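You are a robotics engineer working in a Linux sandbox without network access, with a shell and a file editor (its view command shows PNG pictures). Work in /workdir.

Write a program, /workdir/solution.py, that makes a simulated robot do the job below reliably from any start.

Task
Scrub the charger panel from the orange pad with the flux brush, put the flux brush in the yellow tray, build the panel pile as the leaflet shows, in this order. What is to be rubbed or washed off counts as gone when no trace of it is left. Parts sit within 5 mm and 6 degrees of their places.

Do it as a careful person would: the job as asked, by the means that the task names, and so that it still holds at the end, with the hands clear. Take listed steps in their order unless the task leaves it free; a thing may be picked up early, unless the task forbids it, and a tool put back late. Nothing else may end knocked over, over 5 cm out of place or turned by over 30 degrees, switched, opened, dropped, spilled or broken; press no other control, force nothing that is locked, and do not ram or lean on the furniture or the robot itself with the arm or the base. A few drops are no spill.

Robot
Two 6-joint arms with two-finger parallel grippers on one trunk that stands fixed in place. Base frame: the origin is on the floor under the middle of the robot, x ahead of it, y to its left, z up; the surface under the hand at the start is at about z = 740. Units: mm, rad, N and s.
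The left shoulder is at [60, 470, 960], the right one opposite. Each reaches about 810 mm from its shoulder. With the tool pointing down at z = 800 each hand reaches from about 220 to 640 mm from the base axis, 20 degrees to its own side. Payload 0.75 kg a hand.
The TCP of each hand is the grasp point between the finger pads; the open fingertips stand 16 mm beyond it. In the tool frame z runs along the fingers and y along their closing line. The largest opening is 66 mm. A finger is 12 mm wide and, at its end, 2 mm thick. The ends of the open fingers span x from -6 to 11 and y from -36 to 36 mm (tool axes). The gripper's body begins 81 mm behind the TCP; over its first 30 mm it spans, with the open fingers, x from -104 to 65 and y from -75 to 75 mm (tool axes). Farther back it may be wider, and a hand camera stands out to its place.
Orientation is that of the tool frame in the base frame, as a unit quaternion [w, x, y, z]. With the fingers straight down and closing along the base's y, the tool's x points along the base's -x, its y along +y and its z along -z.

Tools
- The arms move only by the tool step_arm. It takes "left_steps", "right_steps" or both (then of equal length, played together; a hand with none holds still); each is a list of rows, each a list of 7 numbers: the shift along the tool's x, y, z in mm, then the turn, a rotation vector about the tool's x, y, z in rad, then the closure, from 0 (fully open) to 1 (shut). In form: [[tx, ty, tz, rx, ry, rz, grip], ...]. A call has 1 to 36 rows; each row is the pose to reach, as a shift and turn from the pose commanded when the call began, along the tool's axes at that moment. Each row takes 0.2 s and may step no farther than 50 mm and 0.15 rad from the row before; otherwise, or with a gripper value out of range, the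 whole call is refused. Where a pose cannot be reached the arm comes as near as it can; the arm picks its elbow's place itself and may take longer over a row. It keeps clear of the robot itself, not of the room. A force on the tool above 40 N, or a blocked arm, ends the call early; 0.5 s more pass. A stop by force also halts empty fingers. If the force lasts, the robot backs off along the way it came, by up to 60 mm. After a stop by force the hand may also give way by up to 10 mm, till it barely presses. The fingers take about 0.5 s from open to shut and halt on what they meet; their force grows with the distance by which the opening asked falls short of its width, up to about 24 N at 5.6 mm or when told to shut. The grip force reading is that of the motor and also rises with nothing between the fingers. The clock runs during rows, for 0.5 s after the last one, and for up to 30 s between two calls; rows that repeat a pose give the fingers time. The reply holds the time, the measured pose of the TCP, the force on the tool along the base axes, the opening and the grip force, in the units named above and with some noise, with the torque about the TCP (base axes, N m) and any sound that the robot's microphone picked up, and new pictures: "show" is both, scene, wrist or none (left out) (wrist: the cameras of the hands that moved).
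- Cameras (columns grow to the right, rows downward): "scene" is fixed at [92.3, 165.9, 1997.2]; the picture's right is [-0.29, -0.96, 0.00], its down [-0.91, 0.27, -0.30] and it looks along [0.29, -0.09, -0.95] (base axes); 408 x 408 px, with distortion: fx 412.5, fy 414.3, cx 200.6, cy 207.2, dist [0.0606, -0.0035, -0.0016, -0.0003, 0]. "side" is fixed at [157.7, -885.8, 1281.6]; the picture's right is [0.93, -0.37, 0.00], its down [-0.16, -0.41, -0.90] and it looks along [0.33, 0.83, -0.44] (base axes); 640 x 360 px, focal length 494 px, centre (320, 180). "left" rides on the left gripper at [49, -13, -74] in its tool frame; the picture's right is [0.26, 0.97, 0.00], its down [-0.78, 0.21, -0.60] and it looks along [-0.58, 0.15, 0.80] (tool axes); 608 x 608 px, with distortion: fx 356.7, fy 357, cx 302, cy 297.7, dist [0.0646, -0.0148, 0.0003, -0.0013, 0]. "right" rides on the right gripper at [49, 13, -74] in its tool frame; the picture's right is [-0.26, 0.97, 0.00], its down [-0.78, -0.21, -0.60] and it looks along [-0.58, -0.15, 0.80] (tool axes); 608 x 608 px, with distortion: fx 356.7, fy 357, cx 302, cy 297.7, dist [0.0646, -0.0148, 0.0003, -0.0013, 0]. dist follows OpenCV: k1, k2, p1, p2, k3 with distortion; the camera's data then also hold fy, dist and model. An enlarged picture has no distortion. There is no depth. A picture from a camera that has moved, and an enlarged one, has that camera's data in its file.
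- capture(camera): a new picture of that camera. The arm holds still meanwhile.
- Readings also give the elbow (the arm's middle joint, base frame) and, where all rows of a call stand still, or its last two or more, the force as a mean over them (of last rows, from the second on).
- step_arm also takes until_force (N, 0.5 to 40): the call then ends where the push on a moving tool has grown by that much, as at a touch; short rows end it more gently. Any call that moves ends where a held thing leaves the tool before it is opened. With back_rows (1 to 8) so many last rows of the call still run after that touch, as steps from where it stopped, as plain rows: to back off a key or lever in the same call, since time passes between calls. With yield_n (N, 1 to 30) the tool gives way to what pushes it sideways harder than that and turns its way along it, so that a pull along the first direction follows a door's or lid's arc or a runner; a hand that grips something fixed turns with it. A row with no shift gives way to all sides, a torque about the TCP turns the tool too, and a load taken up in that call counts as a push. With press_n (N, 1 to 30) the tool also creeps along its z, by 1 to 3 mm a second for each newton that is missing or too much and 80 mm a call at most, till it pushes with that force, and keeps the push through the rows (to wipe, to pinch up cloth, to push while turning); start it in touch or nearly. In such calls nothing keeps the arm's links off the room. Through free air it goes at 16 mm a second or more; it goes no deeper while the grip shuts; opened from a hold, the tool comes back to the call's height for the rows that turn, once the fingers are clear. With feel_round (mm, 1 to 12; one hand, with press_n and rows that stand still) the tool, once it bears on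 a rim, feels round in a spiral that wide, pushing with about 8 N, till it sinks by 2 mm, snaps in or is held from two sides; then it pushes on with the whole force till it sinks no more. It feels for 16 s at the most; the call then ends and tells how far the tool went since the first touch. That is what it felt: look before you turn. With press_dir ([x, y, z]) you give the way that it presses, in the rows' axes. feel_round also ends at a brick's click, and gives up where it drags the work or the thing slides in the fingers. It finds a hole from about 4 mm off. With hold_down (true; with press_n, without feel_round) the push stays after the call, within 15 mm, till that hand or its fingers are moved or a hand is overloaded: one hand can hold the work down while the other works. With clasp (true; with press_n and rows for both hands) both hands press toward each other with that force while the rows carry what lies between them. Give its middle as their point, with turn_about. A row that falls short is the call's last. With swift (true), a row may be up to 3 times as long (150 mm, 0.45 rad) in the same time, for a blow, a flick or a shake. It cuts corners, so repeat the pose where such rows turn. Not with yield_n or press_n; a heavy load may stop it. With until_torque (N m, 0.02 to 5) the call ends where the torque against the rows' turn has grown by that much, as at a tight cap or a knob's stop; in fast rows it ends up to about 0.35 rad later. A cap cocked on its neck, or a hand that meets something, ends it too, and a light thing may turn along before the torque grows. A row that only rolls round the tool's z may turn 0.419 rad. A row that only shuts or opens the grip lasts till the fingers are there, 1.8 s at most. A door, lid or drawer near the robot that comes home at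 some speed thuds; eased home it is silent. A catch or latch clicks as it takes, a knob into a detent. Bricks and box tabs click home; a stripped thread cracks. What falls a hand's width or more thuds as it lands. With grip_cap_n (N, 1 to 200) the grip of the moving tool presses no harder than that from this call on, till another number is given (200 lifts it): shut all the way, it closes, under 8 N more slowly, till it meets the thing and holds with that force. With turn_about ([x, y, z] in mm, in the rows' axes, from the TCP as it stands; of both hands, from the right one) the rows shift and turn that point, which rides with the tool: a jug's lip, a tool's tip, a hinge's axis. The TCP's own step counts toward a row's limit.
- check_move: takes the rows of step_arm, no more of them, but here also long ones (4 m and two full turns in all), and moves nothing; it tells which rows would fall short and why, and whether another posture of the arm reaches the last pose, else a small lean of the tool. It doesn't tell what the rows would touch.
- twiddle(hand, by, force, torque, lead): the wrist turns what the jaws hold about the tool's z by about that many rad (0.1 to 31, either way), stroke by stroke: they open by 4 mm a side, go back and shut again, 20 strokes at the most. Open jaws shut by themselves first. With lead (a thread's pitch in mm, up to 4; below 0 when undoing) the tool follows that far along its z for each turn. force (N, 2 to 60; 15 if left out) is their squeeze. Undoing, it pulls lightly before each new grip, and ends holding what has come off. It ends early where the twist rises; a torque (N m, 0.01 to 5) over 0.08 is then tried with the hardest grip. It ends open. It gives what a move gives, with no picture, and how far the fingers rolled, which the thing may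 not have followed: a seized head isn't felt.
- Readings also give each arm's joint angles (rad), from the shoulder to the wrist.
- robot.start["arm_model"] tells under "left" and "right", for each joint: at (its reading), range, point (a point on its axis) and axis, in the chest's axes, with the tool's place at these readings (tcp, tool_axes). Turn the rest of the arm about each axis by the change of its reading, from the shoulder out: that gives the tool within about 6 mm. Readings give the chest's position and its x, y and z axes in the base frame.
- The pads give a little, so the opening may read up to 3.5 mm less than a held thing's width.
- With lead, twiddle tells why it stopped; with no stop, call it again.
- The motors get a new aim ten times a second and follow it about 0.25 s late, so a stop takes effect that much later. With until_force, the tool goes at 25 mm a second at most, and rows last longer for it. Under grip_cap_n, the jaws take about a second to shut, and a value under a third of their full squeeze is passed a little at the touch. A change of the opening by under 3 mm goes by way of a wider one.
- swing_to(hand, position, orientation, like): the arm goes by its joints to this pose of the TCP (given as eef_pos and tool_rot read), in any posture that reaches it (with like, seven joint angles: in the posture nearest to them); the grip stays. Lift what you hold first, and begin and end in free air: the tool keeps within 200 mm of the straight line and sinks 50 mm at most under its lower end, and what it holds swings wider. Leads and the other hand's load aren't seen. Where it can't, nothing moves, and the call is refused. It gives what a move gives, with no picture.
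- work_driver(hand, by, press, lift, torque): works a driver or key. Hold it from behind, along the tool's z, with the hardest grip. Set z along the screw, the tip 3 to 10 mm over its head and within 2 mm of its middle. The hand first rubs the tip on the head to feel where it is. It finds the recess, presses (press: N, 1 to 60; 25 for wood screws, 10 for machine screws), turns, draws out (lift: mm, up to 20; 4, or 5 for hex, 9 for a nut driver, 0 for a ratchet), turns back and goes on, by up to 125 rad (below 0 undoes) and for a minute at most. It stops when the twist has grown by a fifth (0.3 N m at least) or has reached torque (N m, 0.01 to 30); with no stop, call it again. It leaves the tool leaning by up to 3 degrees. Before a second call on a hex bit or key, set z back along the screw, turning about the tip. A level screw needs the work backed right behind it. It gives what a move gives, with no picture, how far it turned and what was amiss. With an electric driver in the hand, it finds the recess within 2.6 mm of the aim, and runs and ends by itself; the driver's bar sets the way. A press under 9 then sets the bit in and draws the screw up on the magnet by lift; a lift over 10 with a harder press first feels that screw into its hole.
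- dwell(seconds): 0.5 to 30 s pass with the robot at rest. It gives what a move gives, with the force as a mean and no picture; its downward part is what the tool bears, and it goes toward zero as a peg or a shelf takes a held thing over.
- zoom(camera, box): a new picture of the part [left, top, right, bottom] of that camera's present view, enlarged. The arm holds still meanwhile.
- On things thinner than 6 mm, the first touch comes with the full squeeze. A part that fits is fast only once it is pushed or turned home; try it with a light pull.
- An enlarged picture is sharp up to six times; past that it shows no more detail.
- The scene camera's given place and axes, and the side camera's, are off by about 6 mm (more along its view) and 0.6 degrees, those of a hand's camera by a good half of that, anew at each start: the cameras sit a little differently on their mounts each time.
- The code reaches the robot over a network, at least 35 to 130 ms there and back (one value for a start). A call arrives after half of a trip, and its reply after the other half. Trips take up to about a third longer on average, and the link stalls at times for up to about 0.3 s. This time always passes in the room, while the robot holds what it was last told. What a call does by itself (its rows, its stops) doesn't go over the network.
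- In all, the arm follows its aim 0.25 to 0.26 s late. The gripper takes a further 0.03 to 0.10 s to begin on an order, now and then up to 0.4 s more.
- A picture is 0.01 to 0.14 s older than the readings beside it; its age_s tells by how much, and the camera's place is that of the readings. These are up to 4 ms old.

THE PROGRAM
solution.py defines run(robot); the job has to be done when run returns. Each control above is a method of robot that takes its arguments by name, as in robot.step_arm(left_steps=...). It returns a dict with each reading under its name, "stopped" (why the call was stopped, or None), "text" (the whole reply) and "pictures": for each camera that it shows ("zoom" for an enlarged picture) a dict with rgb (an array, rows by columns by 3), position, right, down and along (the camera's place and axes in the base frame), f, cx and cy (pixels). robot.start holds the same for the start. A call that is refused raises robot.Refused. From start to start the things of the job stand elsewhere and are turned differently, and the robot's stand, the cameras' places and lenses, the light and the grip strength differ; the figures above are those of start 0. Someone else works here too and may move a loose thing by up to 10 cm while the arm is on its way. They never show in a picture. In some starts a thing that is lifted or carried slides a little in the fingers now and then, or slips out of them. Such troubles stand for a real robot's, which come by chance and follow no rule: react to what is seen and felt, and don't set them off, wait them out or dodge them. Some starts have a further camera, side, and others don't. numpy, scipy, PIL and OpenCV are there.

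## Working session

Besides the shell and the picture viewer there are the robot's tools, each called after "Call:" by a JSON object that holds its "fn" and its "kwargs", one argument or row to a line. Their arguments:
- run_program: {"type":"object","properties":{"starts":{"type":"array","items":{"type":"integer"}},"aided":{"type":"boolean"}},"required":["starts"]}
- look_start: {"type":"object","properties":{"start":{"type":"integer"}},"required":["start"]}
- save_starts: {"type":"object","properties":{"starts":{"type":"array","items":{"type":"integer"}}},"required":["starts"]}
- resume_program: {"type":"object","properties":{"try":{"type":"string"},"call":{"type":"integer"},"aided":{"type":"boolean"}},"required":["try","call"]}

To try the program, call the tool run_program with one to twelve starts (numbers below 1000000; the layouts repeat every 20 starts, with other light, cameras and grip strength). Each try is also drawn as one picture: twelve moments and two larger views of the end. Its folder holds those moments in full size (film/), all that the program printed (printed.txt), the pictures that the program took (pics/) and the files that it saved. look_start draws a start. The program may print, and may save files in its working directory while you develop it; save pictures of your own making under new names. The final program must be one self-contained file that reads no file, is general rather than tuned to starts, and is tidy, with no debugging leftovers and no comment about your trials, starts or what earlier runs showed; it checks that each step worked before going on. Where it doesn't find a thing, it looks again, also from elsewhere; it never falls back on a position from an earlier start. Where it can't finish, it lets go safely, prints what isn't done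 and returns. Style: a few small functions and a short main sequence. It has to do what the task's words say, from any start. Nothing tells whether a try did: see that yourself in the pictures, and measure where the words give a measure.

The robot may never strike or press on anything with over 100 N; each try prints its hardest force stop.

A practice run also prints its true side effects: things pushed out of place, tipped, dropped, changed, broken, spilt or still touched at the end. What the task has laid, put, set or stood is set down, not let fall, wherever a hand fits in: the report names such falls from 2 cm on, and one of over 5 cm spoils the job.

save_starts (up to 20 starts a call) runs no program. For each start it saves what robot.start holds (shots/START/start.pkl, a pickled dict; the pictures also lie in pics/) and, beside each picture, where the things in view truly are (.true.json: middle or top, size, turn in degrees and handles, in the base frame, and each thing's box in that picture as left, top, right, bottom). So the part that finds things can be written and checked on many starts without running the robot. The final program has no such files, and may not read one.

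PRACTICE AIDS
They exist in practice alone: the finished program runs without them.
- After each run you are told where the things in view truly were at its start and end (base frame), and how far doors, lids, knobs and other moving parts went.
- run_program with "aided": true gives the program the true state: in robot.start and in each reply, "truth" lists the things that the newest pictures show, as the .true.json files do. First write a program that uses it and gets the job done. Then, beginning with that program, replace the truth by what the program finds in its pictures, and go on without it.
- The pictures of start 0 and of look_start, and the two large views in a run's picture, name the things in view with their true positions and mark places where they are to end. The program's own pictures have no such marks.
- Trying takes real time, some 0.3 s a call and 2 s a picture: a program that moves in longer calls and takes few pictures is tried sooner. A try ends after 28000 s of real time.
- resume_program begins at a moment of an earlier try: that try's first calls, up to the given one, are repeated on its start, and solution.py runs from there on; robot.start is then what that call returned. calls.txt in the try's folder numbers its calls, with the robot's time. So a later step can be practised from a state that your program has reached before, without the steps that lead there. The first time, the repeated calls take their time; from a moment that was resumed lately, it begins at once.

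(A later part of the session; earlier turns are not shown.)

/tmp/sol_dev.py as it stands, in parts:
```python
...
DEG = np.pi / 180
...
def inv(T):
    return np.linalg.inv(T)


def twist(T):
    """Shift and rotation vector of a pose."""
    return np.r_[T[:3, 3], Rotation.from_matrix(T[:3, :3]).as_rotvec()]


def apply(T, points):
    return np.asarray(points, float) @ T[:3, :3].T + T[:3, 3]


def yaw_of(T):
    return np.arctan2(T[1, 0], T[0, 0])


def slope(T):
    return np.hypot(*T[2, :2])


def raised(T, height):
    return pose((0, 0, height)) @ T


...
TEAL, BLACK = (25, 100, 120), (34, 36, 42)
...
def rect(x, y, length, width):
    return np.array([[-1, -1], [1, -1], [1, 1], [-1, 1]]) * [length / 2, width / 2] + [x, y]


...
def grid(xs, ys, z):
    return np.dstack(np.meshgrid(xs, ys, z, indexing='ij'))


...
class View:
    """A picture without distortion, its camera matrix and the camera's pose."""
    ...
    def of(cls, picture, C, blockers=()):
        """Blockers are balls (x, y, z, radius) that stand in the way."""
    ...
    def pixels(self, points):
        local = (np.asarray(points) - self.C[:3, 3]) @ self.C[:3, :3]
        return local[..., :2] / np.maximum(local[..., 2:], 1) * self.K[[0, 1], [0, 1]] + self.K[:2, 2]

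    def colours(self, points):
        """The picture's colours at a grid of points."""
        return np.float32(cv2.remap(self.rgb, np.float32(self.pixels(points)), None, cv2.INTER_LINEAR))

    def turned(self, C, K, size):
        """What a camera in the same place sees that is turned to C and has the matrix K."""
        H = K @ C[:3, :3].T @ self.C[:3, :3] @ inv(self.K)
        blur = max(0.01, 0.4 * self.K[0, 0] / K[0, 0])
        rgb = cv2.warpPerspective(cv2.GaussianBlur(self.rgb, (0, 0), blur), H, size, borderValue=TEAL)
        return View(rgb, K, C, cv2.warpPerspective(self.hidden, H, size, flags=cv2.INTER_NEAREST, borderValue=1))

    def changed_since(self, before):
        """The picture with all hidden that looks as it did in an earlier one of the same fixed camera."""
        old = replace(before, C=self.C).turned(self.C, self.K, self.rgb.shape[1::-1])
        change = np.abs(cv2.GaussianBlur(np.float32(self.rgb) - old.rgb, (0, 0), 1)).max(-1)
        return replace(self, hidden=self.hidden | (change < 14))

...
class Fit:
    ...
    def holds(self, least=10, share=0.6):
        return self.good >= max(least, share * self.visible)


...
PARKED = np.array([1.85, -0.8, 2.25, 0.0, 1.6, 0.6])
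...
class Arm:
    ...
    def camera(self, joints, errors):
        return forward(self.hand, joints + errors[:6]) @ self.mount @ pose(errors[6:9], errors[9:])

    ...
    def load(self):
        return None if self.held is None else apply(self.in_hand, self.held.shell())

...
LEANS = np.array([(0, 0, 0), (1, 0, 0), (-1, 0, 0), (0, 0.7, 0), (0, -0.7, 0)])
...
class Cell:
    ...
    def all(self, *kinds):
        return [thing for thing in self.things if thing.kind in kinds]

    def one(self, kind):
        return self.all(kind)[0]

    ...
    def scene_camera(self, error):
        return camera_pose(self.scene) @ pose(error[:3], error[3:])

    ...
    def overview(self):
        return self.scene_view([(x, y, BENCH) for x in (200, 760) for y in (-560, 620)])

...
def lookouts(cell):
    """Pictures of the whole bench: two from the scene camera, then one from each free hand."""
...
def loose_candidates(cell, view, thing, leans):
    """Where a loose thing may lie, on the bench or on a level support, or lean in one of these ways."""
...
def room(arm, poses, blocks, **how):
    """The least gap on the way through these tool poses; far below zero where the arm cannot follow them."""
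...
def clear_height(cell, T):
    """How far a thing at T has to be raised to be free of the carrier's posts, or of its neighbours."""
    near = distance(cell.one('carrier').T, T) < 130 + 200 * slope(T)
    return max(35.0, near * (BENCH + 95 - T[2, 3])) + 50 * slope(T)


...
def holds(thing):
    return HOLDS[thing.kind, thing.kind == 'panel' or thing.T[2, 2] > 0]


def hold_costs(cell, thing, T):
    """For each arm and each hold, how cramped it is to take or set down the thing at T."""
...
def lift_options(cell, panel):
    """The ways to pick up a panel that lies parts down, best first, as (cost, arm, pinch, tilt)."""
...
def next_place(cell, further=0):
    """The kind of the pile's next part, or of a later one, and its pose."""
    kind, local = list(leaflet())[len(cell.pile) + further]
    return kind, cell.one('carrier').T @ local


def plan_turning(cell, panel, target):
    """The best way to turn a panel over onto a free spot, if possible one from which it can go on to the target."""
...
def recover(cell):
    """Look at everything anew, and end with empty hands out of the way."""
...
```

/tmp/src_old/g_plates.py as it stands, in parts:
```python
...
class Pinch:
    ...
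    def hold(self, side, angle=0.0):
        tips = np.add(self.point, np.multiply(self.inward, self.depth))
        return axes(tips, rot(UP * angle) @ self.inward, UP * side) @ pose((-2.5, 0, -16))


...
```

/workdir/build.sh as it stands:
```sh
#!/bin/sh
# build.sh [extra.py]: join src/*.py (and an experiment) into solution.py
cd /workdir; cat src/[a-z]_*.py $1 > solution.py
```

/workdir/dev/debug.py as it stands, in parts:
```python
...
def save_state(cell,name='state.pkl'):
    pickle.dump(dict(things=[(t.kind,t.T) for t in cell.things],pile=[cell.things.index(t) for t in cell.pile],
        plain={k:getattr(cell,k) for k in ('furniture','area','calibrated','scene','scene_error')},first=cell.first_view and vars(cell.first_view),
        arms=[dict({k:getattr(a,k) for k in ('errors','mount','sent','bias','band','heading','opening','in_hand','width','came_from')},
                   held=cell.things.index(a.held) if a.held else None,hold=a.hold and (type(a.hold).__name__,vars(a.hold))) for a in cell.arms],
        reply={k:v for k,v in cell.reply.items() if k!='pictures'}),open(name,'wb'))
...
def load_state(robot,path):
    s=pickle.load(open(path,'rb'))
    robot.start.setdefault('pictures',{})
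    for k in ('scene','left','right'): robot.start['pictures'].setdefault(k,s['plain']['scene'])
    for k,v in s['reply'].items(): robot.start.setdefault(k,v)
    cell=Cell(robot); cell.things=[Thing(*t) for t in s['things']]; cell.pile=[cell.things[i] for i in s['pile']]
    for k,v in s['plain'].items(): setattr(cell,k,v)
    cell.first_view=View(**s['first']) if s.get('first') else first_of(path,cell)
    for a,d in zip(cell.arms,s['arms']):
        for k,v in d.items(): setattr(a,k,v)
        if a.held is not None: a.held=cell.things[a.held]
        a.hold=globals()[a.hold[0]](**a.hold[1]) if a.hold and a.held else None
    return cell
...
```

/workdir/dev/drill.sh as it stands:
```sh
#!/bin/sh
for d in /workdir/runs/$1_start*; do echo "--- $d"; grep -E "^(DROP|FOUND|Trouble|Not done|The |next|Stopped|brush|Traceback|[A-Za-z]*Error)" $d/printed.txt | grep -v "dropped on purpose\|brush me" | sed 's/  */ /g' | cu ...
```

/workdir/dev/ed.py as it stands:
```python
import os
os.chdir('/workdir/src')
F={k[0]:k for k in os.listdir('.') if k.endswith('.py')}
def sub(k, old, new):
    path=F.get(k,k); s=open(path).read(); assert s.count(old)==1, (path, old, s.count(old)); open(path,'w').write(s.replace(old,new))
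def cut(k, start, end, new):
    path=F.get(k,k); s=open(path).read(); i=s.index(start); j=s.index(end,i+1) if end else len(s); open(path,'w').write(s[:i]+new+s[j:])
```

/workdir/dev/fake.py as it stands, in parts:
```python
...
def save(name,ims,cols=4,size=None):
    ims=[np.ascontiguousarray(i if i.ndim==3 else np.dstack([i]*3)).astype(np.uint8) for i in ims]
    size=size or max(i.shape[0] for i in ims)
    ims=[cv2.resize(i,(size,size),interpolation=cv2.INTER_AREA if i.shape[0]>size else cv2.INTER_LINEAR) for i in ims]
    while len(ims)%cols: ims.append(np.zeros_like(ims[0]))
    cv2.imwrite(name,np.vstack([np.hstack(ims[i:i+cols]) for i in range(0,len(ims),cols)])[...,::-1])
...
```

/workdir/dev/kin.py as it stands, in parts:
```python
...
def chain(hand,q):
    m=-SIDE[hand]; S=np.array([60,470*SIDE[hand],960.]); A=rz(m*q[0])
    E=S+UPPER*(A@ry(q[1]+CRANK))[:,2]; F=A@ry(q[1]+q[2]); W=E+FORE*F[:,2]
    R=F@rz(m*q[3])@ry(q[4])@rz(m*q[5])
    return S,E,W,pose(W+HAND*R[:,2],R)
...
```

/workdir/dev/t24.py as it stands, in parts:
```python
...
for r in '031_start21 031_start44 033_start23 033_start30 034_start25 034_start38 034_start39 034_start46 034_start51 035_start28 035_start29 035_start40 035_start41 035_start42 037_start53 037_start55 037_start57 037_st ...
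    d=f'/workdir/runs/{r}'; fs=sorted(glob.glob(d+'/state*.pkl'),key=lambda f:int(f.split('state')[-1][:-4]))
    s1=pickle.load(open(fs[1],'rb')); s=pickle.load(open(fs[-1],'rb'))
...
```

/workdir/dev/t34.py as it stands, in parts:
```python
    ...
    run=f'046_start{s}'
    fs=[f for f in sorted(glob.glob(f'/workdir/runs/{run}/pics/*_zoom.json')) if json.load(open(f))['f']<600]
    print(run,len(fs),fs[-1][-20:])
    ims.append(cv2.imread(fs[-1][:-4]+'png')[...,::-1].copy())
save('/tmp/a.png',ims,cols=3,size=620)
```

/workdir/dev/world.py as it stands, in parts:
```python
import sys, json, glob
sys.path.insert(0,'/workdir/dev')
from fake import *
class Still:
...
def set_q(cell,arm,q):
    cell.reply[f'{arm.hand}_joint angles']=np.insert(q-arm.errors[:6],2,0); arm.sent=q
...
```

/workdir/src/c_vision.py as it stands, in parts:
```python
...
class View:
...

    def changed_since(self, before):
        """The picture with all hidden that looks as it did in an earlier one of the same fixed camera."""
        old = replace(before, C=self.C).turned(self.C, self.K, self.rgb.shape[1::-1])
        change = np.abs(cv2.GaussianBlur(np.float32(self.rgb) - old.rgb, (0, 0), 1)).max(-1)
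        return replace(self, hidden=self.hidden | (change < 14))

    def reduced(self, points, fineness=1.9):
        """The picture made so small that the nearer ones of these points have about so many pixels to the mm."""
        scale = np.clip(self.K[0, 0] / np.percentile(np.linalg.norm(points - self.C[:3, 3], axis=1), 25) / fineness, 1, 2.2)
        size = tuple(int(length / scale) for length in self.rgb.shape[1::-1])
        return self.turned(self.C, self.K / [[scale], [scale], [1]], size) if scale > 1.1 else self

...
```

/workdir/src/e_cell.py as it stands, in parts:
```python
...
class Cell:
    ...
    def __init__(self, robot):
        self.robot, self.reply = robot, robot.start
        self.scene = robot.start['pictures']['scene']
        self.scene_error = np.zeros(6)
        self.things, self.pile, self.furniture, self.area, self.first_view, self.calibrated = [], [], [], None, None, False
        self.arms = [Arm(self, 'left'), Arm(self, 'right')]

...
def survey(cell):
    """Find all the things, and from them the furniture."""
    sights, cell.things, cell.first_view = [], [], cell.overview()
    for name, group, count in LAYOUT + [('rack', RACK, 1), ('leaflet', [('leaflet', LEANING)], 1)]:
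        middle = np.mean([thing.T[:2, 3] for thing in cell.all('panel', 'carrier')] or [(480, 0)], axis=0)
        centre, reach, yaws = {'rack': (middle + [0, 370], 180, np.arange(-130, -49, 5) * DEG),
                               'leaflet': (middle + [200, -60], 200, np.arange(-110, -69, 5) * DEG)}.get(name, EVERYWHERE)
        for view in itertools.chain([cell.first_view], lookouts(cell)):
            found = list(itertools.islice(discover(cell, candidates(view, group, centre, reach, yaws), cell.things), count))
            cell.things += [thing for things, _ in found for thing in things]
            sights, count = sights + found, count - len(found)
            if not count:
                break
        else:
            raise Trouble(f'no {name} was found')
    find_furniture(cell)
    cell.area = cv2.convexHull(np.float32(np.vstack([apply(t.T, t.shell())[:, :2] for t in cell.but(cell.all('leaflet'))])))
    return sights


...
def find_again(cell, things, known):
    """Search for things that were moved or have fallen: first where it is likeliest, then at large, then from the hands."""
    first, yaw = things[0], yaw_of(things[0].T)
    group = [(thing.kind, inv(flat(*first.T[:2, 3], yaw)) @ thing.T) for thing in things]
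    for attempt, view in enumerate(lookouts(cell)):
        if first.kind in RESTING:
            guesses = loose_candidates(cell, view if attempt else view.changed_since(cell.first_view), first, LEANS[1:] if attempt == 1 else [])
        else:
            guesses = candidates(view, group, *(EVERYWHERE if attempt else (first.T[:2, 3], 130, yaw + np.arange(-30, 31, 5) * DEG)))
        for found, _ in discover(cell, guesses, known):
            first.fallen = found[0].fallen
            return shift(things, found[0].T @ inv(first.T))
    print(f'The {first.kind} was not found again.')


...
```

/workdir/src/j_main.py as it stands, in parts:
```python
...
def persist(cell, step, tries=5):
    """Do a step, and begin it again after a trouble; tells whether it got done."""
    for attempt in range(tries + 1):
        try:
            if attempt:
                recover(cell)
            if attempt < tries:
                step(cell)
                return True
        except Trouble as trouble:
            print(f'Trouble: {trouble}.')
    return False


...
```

```bash
cd /workdir && cat dev/fake.py | head -30; cat > dev/t35.py <<'E'
import sys,time,glob,json; sys.path.insert(0,'/workdir/dev')
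from world import *
import functools
truth={26:(512,52),28:(570,144),29:(537,31),30:(475,44),31:(564,8)}
base=S.likeness
for s,xy in truth.items():
    run=f'/workdir/runs/046_start{s}'
    cell=load_state(Still(s%20),sorted(glob.glob(run+'/state*.pkl'))[-1])
    f=[f for f in sorted(glob.glob(f'{run}/pics/*_zoom.json')) if json.load(open(f))['f']<600][-1]
    d=json.load(open(f)); d['rgb']=cv2.imread(f[:-4]+'png')[...,::-1].copy(); v=View.of(d,cell.scene_camera(cell.scene_error))
    for margin in (3,1,0):
      for name,view in (('full',v),('chg',v.changed_since(cell.first_view))):
        S.likeness=functools.partial(base,margin=margin)
        t=time.time(); g=sorted(loose_candidates(cell,view,cell.one('panel'),[]),key=lambda g:-g[0])
        known=[p.T for p in cell.all('panel')]; out=[]
        for sc,th in g:
            T=th[0].T
            if T[0,3]<180 or any(np.linalg.norm((T-K)[:2,3])<50 for K in known): continue
            known.append(T); out.append(f"{sc:.2f}{'^' if T[2,2]>0 else 'v'}({T[0,3]-xy[0]:.0f},{T[1,3]-xy[1]:.0f},{yaw_of(T)/DEG:.0f})")
        print(s,margin,name,' '.join(out[:5]),f'{time.time()-t:.0f}s')
E
./build.sh dev/debug.py; cd dev; python t35.py
```

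```text
import pickle, sys, numpy as np, cv2, importlib.util, subprocess
subprocess.run('cd /workdir; cat src/[a-z]_*.py dev/debug.py > /tmp/sol_dev.py',shell=True)
sys.path.insert(0,'/tmp')
from sol_dev import *
import sol_dev as S
class Fake:
    class Refused(Exception): pass
    def __init__(s,n):
        d=pickle.load(open(f'/workdir/data/m{n}.pkl','rb')); s.d=d
        s.start=dict(d['start']); s.start.update(d['reply']); s.start['truth']=d['start']['truth']; s.n=0; s.shown=[]
    def zoom(s,camera,box):
        s.n+=1
        sc=s.start['pictures']['scene']; k=408/(box[2]-box[0])
        K=np.array([[sc['f']*k,0,(sc['cx']-box[0])*k],[0,sc['f']*k,(sc['cy']-box[1])*k],[0,0,1]])
        out=None
        for t in [s.d['full']]+([t for _,t in s.d['tiles']] if k>1.3 else []):
            Kt=np.array([[t['f'],0,t['cx']],[0,t['f'],t['cy']],[0,0,1]]); H=K@np.linalg.inv(Kt)
            im=t['rgb']; r=t['f']/K[0,0]
            if r>1.2: im=cv2.GaussianBlur(im,(0,0),0.45*r)
            w=cv2.warpPerspective(im,H,(408,408),flags=cv2.INTER_CUBIC,borderMode=cv2.BORDER_REPLICATE)
            m=cv2.warpPerspective(np.ones((408,408),np.uint8),H,(408,408),flags=cv2.INTER_NEAREST)
            out=w if out is None else np.where(m[...,None]>0,w,out)
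        s.shown.append(out)
        return dict(pictures=dict(zoom=dict(sc,rgb=out,f=K[0,0],fy=K[0,0],cx=K[0,2],cy=K[1,2],dist=[0]*5)))
def save(name,ims,cols=4,size=None):
    ims=[np.ascontiguousarray(i if i.ndim==3 else np.dstack([i]*3)).astype(np.uint8) for i in ims]
    size=size or max(i.shape[0] for i in ims)
    ims=[cv2.resize(i,(size,size),interpolation=cv2.INTER_AREA if i.shape[0]>size else cv2.INTER_LINEAR) for i in ims]
    while len(ims)%cols: ims.append(np.zeros_like(ims[0]))
    cv2.imwrite(name,np.vstack([np.hstack(ims[i:i+cols]) for i in range(0,len(ims),cols)])[...,::-1])
26 3 full 0.52^(28,-456,-10) 0.52^(-52,-448,-10) 0.40v(-24,-604,0) 0.39v(-188,388,-100) 0.39^(312,176,-90) 7s
26 3 chg 0.27^(24,-24,-110) 8s
26 1 full 0.33^(152,-356,-80) 0.33v(124,-128,-170) 0.33v(-240,48,-90) 0.32v(-196,384,-90) 0.32v(-48,-564,180) 8s
26 1 chg  8s
26 0 full 0.40v(-164,-228,70) 0.37v(416,376,-50) 0.37v(-244,84,-80) 0.36v(204,-48,-60) 0.36v(176,-124,180) 8s
26 0 chg  8s
28 3 full 0.58^(-50,-456,10) 0.58^(26,-444,10) 0.48v(-30,360,-10) 0.42^(426,-620,90) 0.41^(-154,-628,0) 8s
28 3 chg 0.36v(-10,-88,-170) 0.33v(-6,384,170) 0.32^(-62,352,180) 0.31^(-46,28,20) 0.26^(22,36,100) 8s
28 1 full 0.39v(-30,360,-10) 0.37^(-50,-452,10) 0.35v(14,392,170) 0.35v(-326,344,-90) 0.35v(-386,-588,-90) 8s
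28 1 chg 0.33^(-6,8,-80) 0.32v(-22,348,-10) 7s
28 0 full 0.49^(-6,8,-80) 0.41v(-278,-276,70) 0.40v(-266,-368,-110) 0.40v(-22,400,170) 0.38v(-386,-624,-90) 8s
28 0 chg 0.49^(-6,8,-80) 0.32v(-26,348,-10) 0.28^(-6,-160,180) 0.26^(98,-4,-80) 0.26^(-126,-56,100) 7s
29 3 full 0.55^(-93,-487,10) 0.55^(-17,-479,10) 0.45v(-81,369,10) 0.41v(-5,-95,-170) 0.40v(243,93,10) 7s
29 3 chg 0.38v(-9,-95,-170) 0.34^(-85,353,-170) 0.31^(-41,17,20) 0.28v(-69,405,-170) 7s
29 1 full 0.37v(-341,-463,-90) 0.36v(-77,369,10) 0.35v(-293,-367,-100) 0.35v(-341,-563,-90) 0.35^(-97,-483,0) 7s
29 1 chg 0.27^(-9,37,-70) 0.26v(-29,-131,0) 0.26v(-69,369,10) 7s
29 0 full 0.39v(479,-483,160) 0.39^(487,-75,90) 0.38v(-341,-459,-90) 0.38v(-293,-363,-100) 0.37^(487,-203,90) 7s
29 0 chg 0.38^(-9,37,-70) 0.30^(-5,353,-170) 0.29^(39,-155,-170) 0.25^(107,-23,-80) 0.25^(-65,429,0) 7s
30 3 full 0.56^(-15,-408,-10) 0.54^(61,-424,-10) 0.43v(85,68,-10) 0.42v(17,-580,180) 0.39v(505,-472,-90) 8s
30 3 chg 0.51^(-11,-412,-10) 0.46^(49,-424,-20) 0.41v(85,68,-10) 0.38^(-39,-584,0) 0.38v(505,-476,-90) 7s
30 1 full 0.39v(-283,-552,-90) 0.38v(-227,404,-90) 0.36v(-227,292,-90) 0.35v(-227,124,-90) 0.34v(-227,208,-90) 7s
30 1 chg 0.30v(505,-484,-90) 0.29v(9,-540,180) 0.28v(321,-128,-10) 0.28v(505,-432,-90) 0.28v(505,-556,-90) 7s
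30 0 full 0.43v(-283,-552,-90) 0.41v(-151,-268,-110) 0.41v(337,428,-50) 0.41v(377,376,-50) 0.40v(417,324,-50) 7s
30 0 chg 0.31v(1,164,20) 0.31v(13,-540,180) 0.31v(-139,-216,-80) 0.31v(169,-12,80) 0.30^(341,-292,160) 7s
31 3 full 0.59^(8,-480,-10) 0.58^(88,-496,-10) 0.44v(24,-124,10) 0.42v(64,340,10) 0.39v(408,-260,170) 7s
31 3 chg 0.43v(36,-120,10) 0.39^(56,324,180) 0.28^(-12,8,-100) 0.25^(8,308,-150) 0.25v(56,4,-70) 7s
31 1 full 0.38v(-380,-460,-90) 0.37^(8,-480,-10) 0.36v(-380,-348,-90) 0.36^(4,4,-90) 0.34v(-260,252,-90) 7s
31 1 chg 0.35^(4,4,-90) 0.31^(52,324,180) 0.25^(0,84,-80) 0.25^(156,332,180) 8s
31 0 full 0.48^(4,4,-80) 0.42v(-176,-376,-110) 0.42v(-380,-464,-90) 0.41v(-208,-336,70) 0.38v(-188,-428,-100) 7s
31 0 chg 0.47^(4,4,-80) 0.32^(92,324,180) 0.30v(144,300,-170) 0.28v(208,320,-150) 0.27^(0,84,-80) 7s
```

```bash
cd /workdir && cat > dev/t36.py <<'E'
import sys,time,glob,json,re; sys.path.insert(0,'/workdir/dev')
from world import *
truth={26:(512,52),28:(570,144),29:(537,31),30:(475,44),31:(564,8)}
def pic(f,cell):
    d=json.load(open(f)); d['rgb']=cv2.imread(f[:-4]+'png')[...,::-1].copy(); return View.of(d,cell.scene_camera(cell.scene_error))
ims=[]
for s,xy in truth.items():
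    run=f'/workdir/runs/046_start{s}'
    st=sorted(glob.glob(run+'/state*.pkl'))[-1]
    cell=load_state(Still(s%20),st)
    call=int(re.findall(r'===== step %s t=\S+ calls=(\d+)'%st[-5],open(run+'/printed.txt').read())[0])
    fs=sorted(glob.glob(f'{run}/pics/*_zoom.json'))
    v=pic([f for f in fs if json.load(open(f))['f']<600][-1],cell)
    old=replace(cell.first_view,C=v.C).turned(v.C,v.K,v.rgb.shape[1::-1])
    if s!=26:
        # the last close-up of the carrier before the step
        import os
        ts=[f for f in fs if os.path.getmtime(f)>0 and int(f.split('/')[-1][:3])<=call+30]
        best=None
        for f in ts[::-1]:
            w=pic(f,cell); px=w.pixels(cell.one('carrier').T[:3,3])
            if np.abs(px-204).max()<25 and w.K[0,0]<2200:
                sh=[p for p in cell.pile if p.kind=='separator'][-1]
                c=w.colours(apply(sh.T,grid(np.arange(-70,70,5),np.arange(-70,70,5),0)))
                if c.std((0,1)).max()<15 and c.mean()>120: best=w; break
        w=best.turned(v.C,v.K,v.rgb.shape[1::-1]); old.rgb=np.where(w.hidden[...,None]>0,old.rgb,w.rgb)
    view=v.changed_since(old)
    ims+=[old.rgb,np.where(view.hidden[...,None]>0,np.uint8(TEAL),view.rgb)]
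    for leans in ([],LEANS[1:]):
        t=time.time(); g=sorted(loose_candidates(cell,view,cell.one('panel'),leans),key=lambda g:-g[0])
        known=[p.T for p in cell.all('panel')]; out=[]
        for sc,th in g:
            T=th[0].T
            if T[0,3]<180 or any(np.linalg.norm((T-K)[:2,3])<50 for K in known): continue
            known.append(T); out.append(f"{sc:.2f}{'^' if T[2,2]>0 else 'v'}({T[0,3]-xy[0]:.0f},{T[1,3]-xy[1]:.0f},{yaw_of(T)/DEG:.0f},{slope(T):.1f})")
        print(s,len(leans),' '.join(out[:5]),f'{time.time()-t:.0f}s')
save('/tmp/a.png',ims,cols=4,size=408)
E
cd dev; python t36.py
```

```text
26 0 0.27^(24,-24,-110,0.0) 7s
26 4 0.45^(0,-4,80,0.8) 0.28^(-16,-88,80,0.8) 0.27^(24,72,70,0.8) 0.26v(-140,216,90,0.6) 19sTraceback (most recent call last):
  File "/workdir/dev/t36.py", line 26, in <module>
    w=best.turned(v.C,v.K,v.rgb.shape[1::-1]); old.rgb=np.where(w.hidden[...,None]>0,old.rgb,w.rgb)
      ^^^^^^^^^^^
AttributeError: 'NoneType' object has no attribute 'turned'
```

View /tmp/a.png

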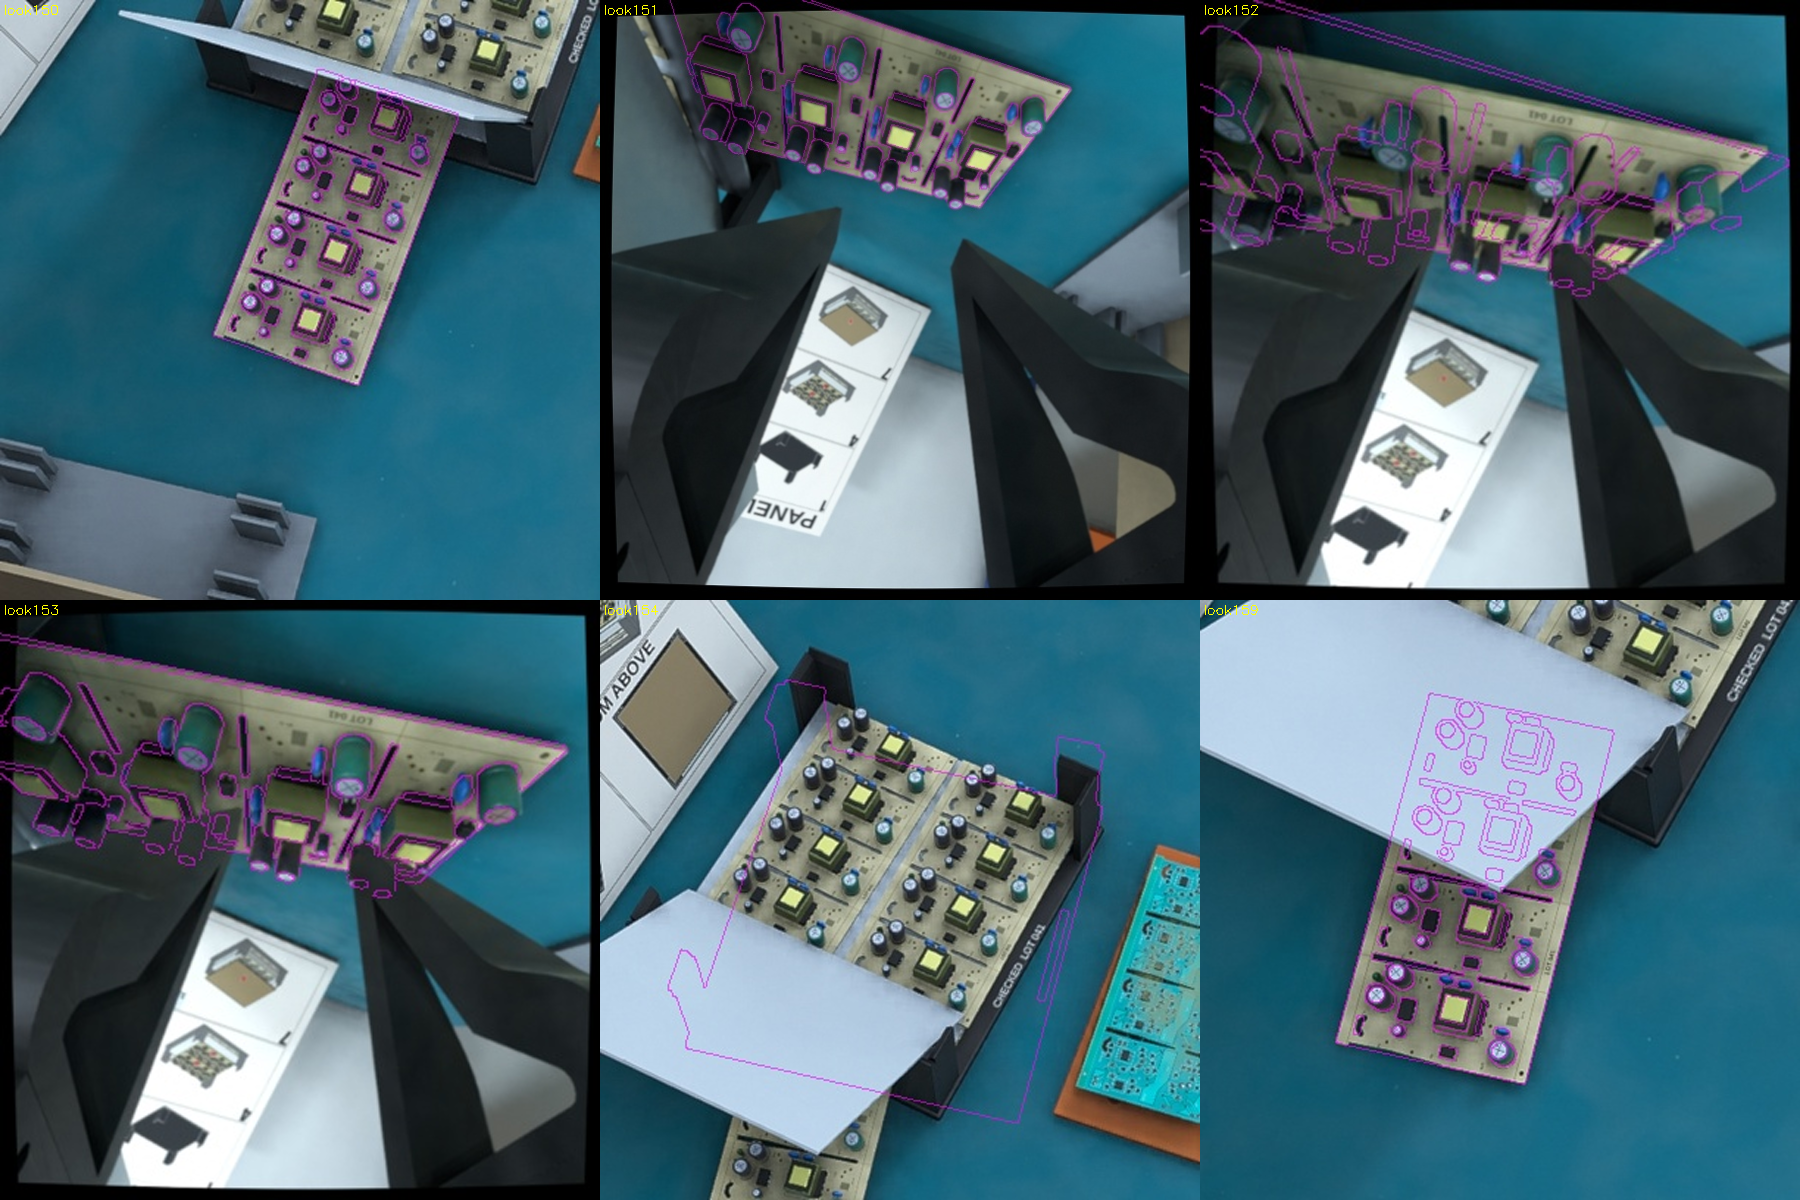

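```bash
cd /workdir/dev && python - <<'E'
s=open('t36.py').read()
i=s.index("        # the last close-up"); j=s.index("        w=best.turned")
s=s[:i]+"""        txt=open(run+'/printed.txt').read(); txt=txt[:txt.index('===== step %s '%st[-5])]
        k=int(re.findall(r'look (\\d+) separator',txt)[-1]); rgb,K,C,hid,*_=pickle.load(open(f'{run}/look{k:03d}.pkl','rb')); best=View(rgb,K,C,hid)
"""+s[j:]
open('t36.py','w').write(s)
E
python t36.py
```

```text
26 0 0.27^(24,-24,-110,0.0) 8s
26 4 0.45^(0,-4,80,0.8) 0.28^(-16,-88,80,0.8) 0.27^(24,72,70,0.8) 0.26v(-140,216,90,0.6) 20s
28 0 0.53^(-6,4,-80,0.0) 0.32^(-62,352,180,0.0) 0.32v(-6,384,170,0.0) 0.29^(-2,56,-150,0.0) 9s
28 4 0.53^(-6,4,-80,0.0) 0.44v(-34,368,-10,0.8) 0.33^(-50,32,-150,0.6) 0.33v(26,372,180,0.8) 0.29v(-86,360,-30,0.6) 20s
29 0 0.39^(-9,37,-70,0.0) 0.34^(-85,353,-170,0.0) 0.28v(-69,405,-170,0.0) 8s
29 4 0.46^(-13,13,-90,0.6) 0.38v(-73,393,-170,0.8) 0.33^(-125,353,-160,0.6) 0.31^(495,-591,0,0.8) 0.31v(39,25,110,0.8) 20s
30 0 0.50^(-11,-412,-10,0.0) 0.45^(53,-428,-20,0.0) 0.38^(-39,-584,0,0.0) 0.38v(505,-476,-90,0.0) 0.35v(517,-572,-70,0.0) 8s
30 4 0.50^(-27,-396,-180,0.6) 0.46^(33,-408,170,0.8) 0.44v(-11,-544,180,0.8) 0.41v(505,-444,-90,0.8) 0.40v(301,176,180,0.8) 19s
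31 0 0.52^(8,-0,-80,0.0) 0.39^(56,324,180,0.0) 0.30^(116,328,-170,0.0) 0.29^(-16,48,170,0.0) 0.25^(36,48,10,0.0) 8s
31 4 0.52^(8,-0,-80,0.0) 0.39^(56,324,180,0.0) 0.33^(128,-20,-80,0.8) 0.32v(164,284,-160,0.8) 0.31^(4,312,-150,0.6) 20s
```

View /tmp/a.png

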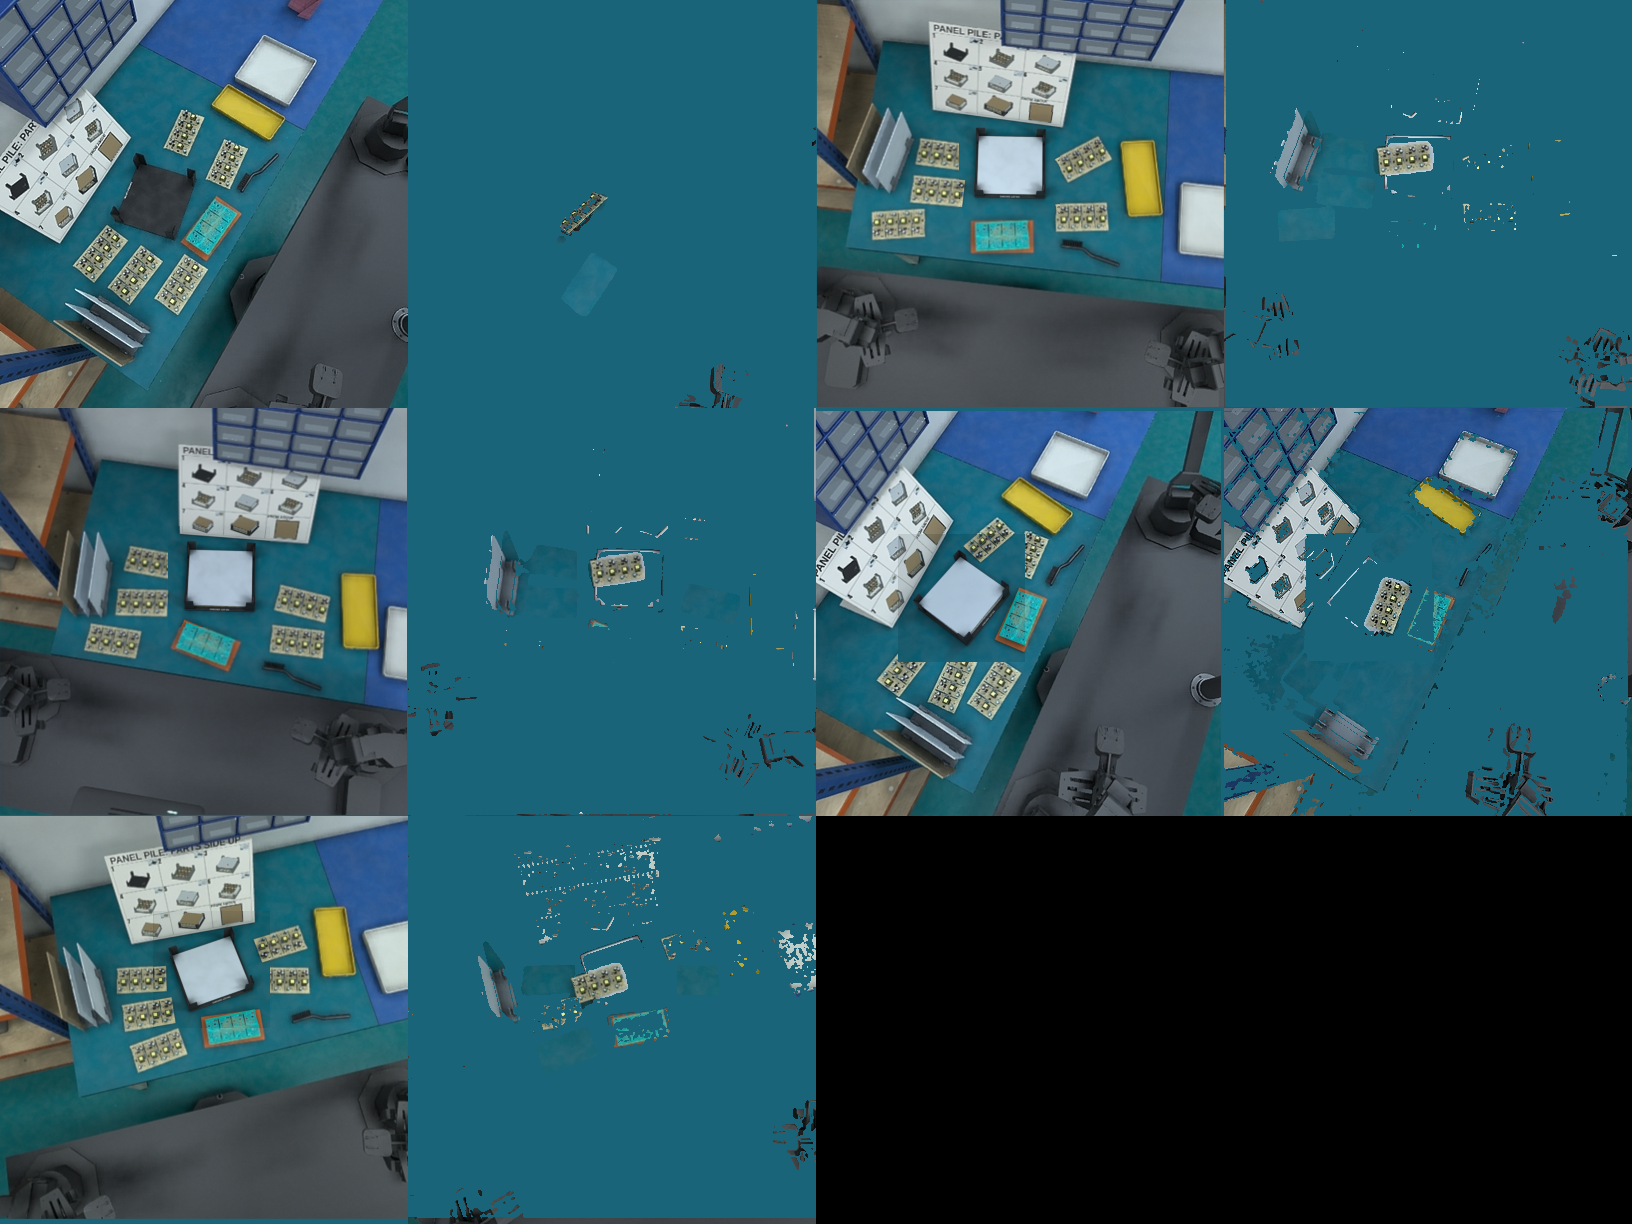

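```bash
cd /workdir/dev && python - <<'E'
import sys
sys.path.insert(0,'/workdir/dev')
from ed import *
cut('c',"    def changed_since","    def reduced",'''    def changed_since(self, before):
        """The picture with all hidden that looks, but for light and shade, as it did in an earlier one of the same fixed camera."""
        old = replace(before, C=self.C).turned(self.C, self.K, self.rgb.shape[1::-1])
        ratio = np.subtract(*(np.log(cv2.GaussianBlur(np.float32(view.rgb), (0, 0), 0.7) + 25) for view in (self, old)))
        ratio -= np.median(ratio, axis=(0, 1))
        changed = np.uint8(np.maximum(np.ptp(ratio, axis=2), np.abs(ratio).max(2) / 3) > 0.13)
        changed = cv2.erode(cv2.dilate(changed, np.ones((3, 3))), np.ones((3, 3)))
        return replace(self, hidden=self.hidden | (changed == 0))

''')
E
cd /workdir/dev; python t36.py
```

```text
26 0 0.28^(24,-24,-110,0.0) 8s
26 4 0.46^(0,-4,80,0.8) 0.30^(-16,-84,80,0.8) 0.27^(24,76,70,0.8) 19s
28 0 0.73^(-6,8,-80,0.0) 0.34^(-22,84,-70,0.0) 8s
28 4 0.73^(-6,8,-80,0.0) 0.34v(-270,-92,100,0.8) 0.34^(-22,84,-70,0.0) 0.32^(-54,36,-160,0.6) 0.31^(-54,324,-10,0.8) 20s
29 0 0.53^(-9,37,-70,0.0) 8s
29 4 0.63^(-13,13,-90,0.6) 0.35^(-13,77,-70,0.0) 0.31^(27,45,20,0.0) 0.30^(-113,333,10,0.8) 0.28^(-185,69,-90,0.8) 19s
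30 0 0.36^(-11,92,-80,0.0) 0.33^(17,-72,-80,0.0) 0.30^(-55,416,0,0.0) 8s
30 4 0.39^(-11,88,-90,0.6) 0.38^(-51,456,-10,0.8) 0.33^(17,-72,-80,0.0) 0.32^(529,-592,-170,0.6) 0.32^(-107,440,0,0.6) 19s
31 0 0.71^(4,4,-80,0.0) 0.33^(0,84,-80,0.0) 0.29^(40,48,10,0.0) 8s
31 4 0.71^(4,4,-80,0.0) 0.35^(0,56,-110,0.6) 0.33v(168,284,-160,0.8) 0.31^(40,316,10,0.8) 0.31v(-196,-20,90,0.8) 18s
```

View /tmp/a.png

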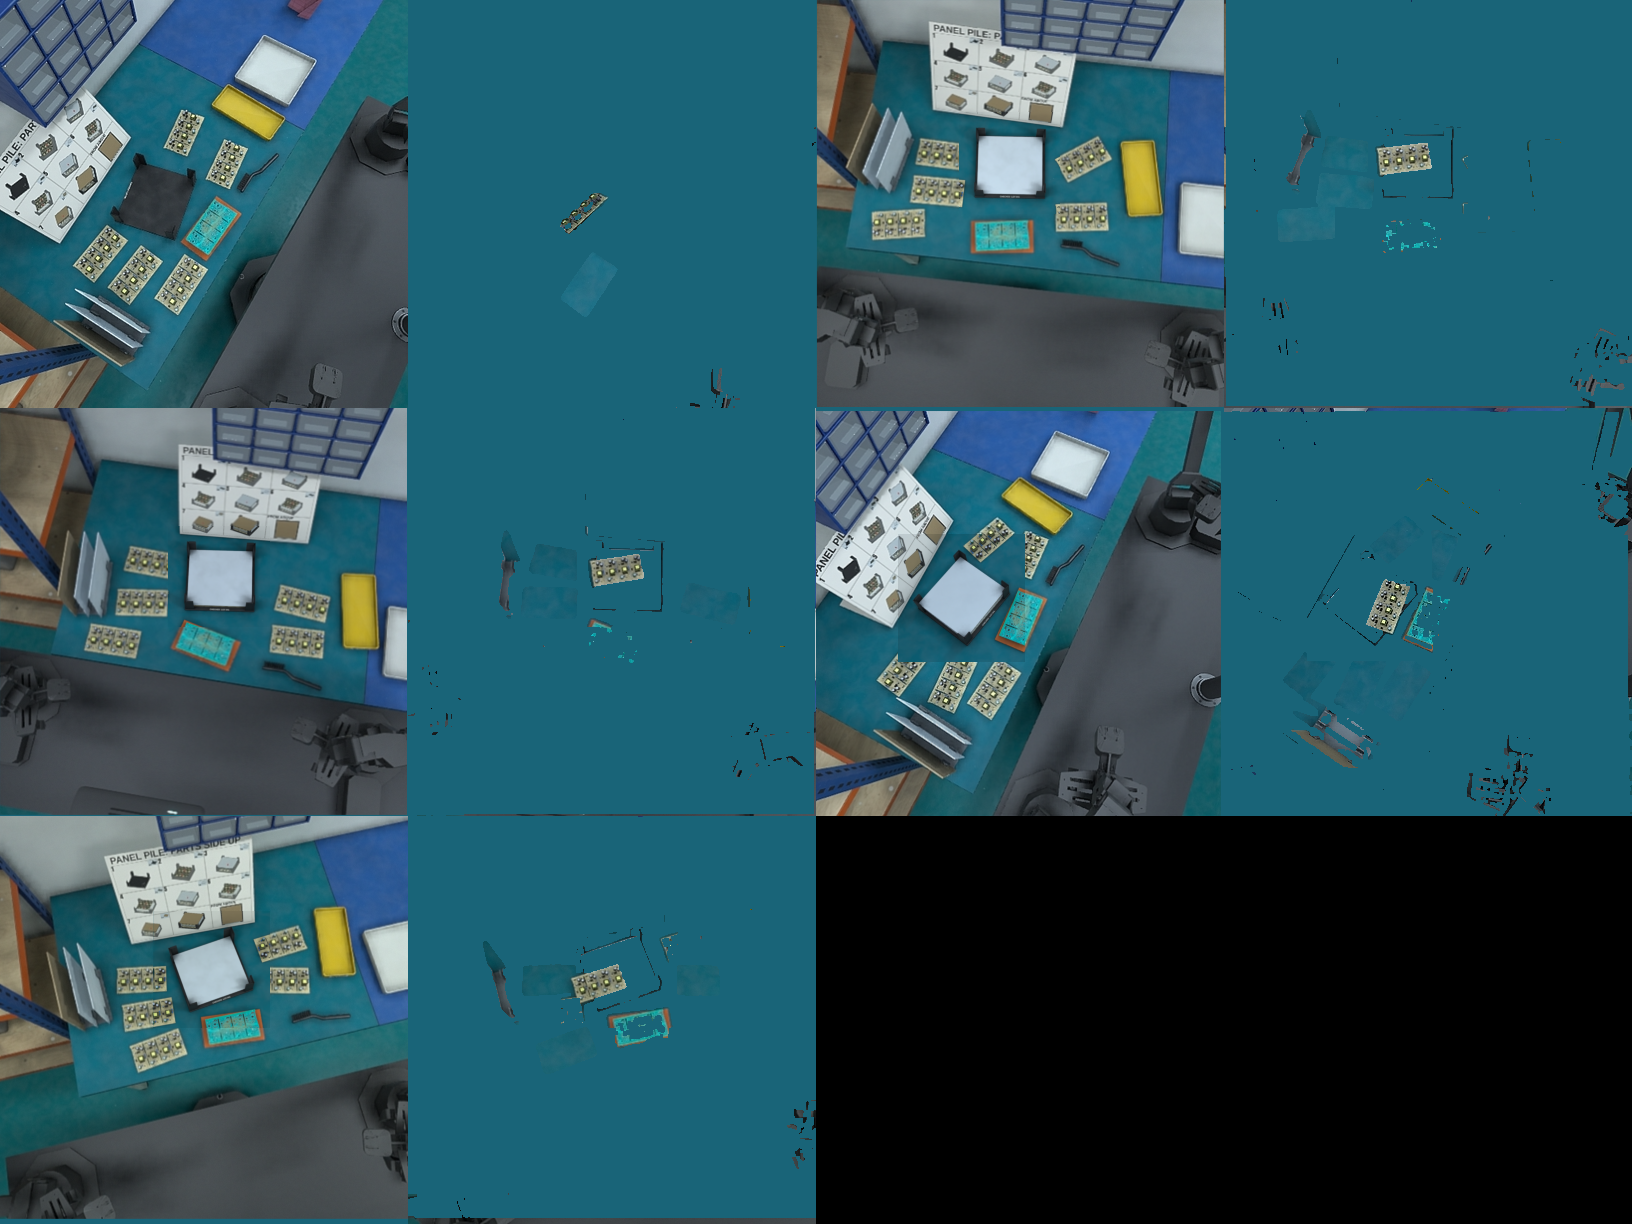

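```bash
cd /workdir/dev && python - <<'E'
import sys
sys.path.insert(0,'/workdir/dev')
from ed import *
sub('e',"self.things, self.pile, self.furniture, self.area, self.first_view, self.calibrated = [], [], [], None, None, False",
"self.things, self.pile, self.furniture, self.area, self.earlier, self.calibrated = [], [], [], None, None, False")
sub('e',"sights, cell.things, cell.first_view = [], [], cell.overview()","sights, cell.things, first_view = [], [], cell.overview()")
sub('e',"itertools.chain([cell.first_view], lookouts(cell))","itertools.chain([first_view], lookouts(cell))")
sub('e',"view if attempt else view.changed_since(cell.first_view), first, LEANS[1:] if attempt == 1 else [])","view if attempt else view.changed_since(cell.earlier), first, LEANS[1:] if attempt < 2 else [])")
sub('j','''    for attempt in range(tries + 1):
        try:
            if attempt:
                recover(cell)
''','''    for attempt in range(tries + 1):
        try:
            if attempt:
                recover(cell)
            else:
                cell.earlier = cell.overview()
''')
s=open('/workdir/dev/debug.py').read()
s=s.replace(",first=cell.first_view and vars(cell.first_view),",",first=cell.earlier and vars(cell.earlier),").replace("cell.first_view=View","cell.first_view=cell.earlier=View")
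open('/workdir/dev/debug.py','w').write(s)
E
cat > /workdir/dev/t37.py <<'E'
import sys,time,glob,json,re; sys.path.insert(0,'/workdir/dev')
from world import *
run='/workdir/runs/046_start26'
cell=load_state(Still(6),run+'/state1.pkl')
for a in cell.arms: set_q(cell,a,PARKED)
*_,kind,T,others=pickle.load(open(run+'/look070.pkl','rb'))
p=min(cell.all('panel'),key=lambda p:np.linalg.norm(p.T[:2,3]-[382,219])); p.T=T; p.fallen=True
print(T.round(2), apply(inv(cell.one('carrier').T)@T,rect(0,0,160,86)@np.eye(2,3)).round())
goal=next_place(cell)[1]
a=hold_costs(cell,p,p.T); b=hold_costs(cell,p,goal); print(np.isfinite(a).sum(1),np.isfinite(b).sum(1),np.isfinite(a+b).sum(1))
for arm in cell.arms:
    blocks=cell.blocks(arm,[p]); h=clear_height(cell,p.T)
    r=np.array([room(arm,[raised(T@hold.G,z) for z in (0,h/2,h)],blocks,opening=hold.opening,skip=3) for hold in holds(p)]); print(h,np.sort(r)[::-1][:8])
    r=np.array([room(arm,[raised(T@hold.G,z) for z in (0,)],blocks,opening=hold.opening,skip=3) for hold in holds(p)]); print(h,np.sort(r)[::-1][:8])
o=lift_options(cell,p); print(len(o),[(round(c),a.hand,pi.point,round(pi.angle/DEG),round(t/DEG)) for c,a,pi,t in o[:6]])
t=time.time(); plan=plan_turning(cell,p,b); print(plan and (plan[0].hand,plan[1],plan[2]/DEG,twist(plan[3]),plan[4]/DEG,plan[5]/DEG),time.time()-t)
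E
cd /workdir/dev; python t37.py
```

```text
[[  0.25  -0.62   0.74 511.6 ]
 [  0.97   0.16  -0.19  46.98]
 [  0.     0.77   0.64 778.8 ]
 [  0.     0.     0.     1.  ]] [[-50.  91.   6.]
 [ 90.  15.   6.]
 [117.  63.  72.]
 [-24. 140.  72.]]
[0 0] [14  3] [0 0]
94.55034571805531 [-1000. -1000. -1000. -1000. -1000. -1000. -1000. -1000.]
94.55034571805531 [-1000. -1000. -1000. -1000. -1000. -1000. -1000. -1000.]
94.55034571805531 [-1000. -1000. -1000. -1000. -1000. -1000. -1000. -1000.]
94.55034571805531 [-1000. -1000. -1000. -1000. -1000. -1000. -1000. -1000.]
28 [(11, 'left', (-33, 43, 0.8), 0, 0), (14, 'left', (9.5, 43, 0.8), 20, 0), (14, 'right', (9.5, 43, 0.8), 20, 0), (15, 'left', (7, 43, 0.8), 0, 0), (16, 'left', (-30.5, 43, 0.8), 20, 0), (16, 'right', (-30.5, 43, 0.8), 20, 0)]
('left', Pinch(point=(-33, 43, 0.8), inward=(0, np.int64(-1), 0), span=86, sink=0, angle=0.0, side=1), np.float64(0.0), array([390.  , 240.  , 740.  ,   0.  ,   0.  ,   1.57]), np.float64(29.999999999999996), np.float64(36.0)) 3.06180739402771
```

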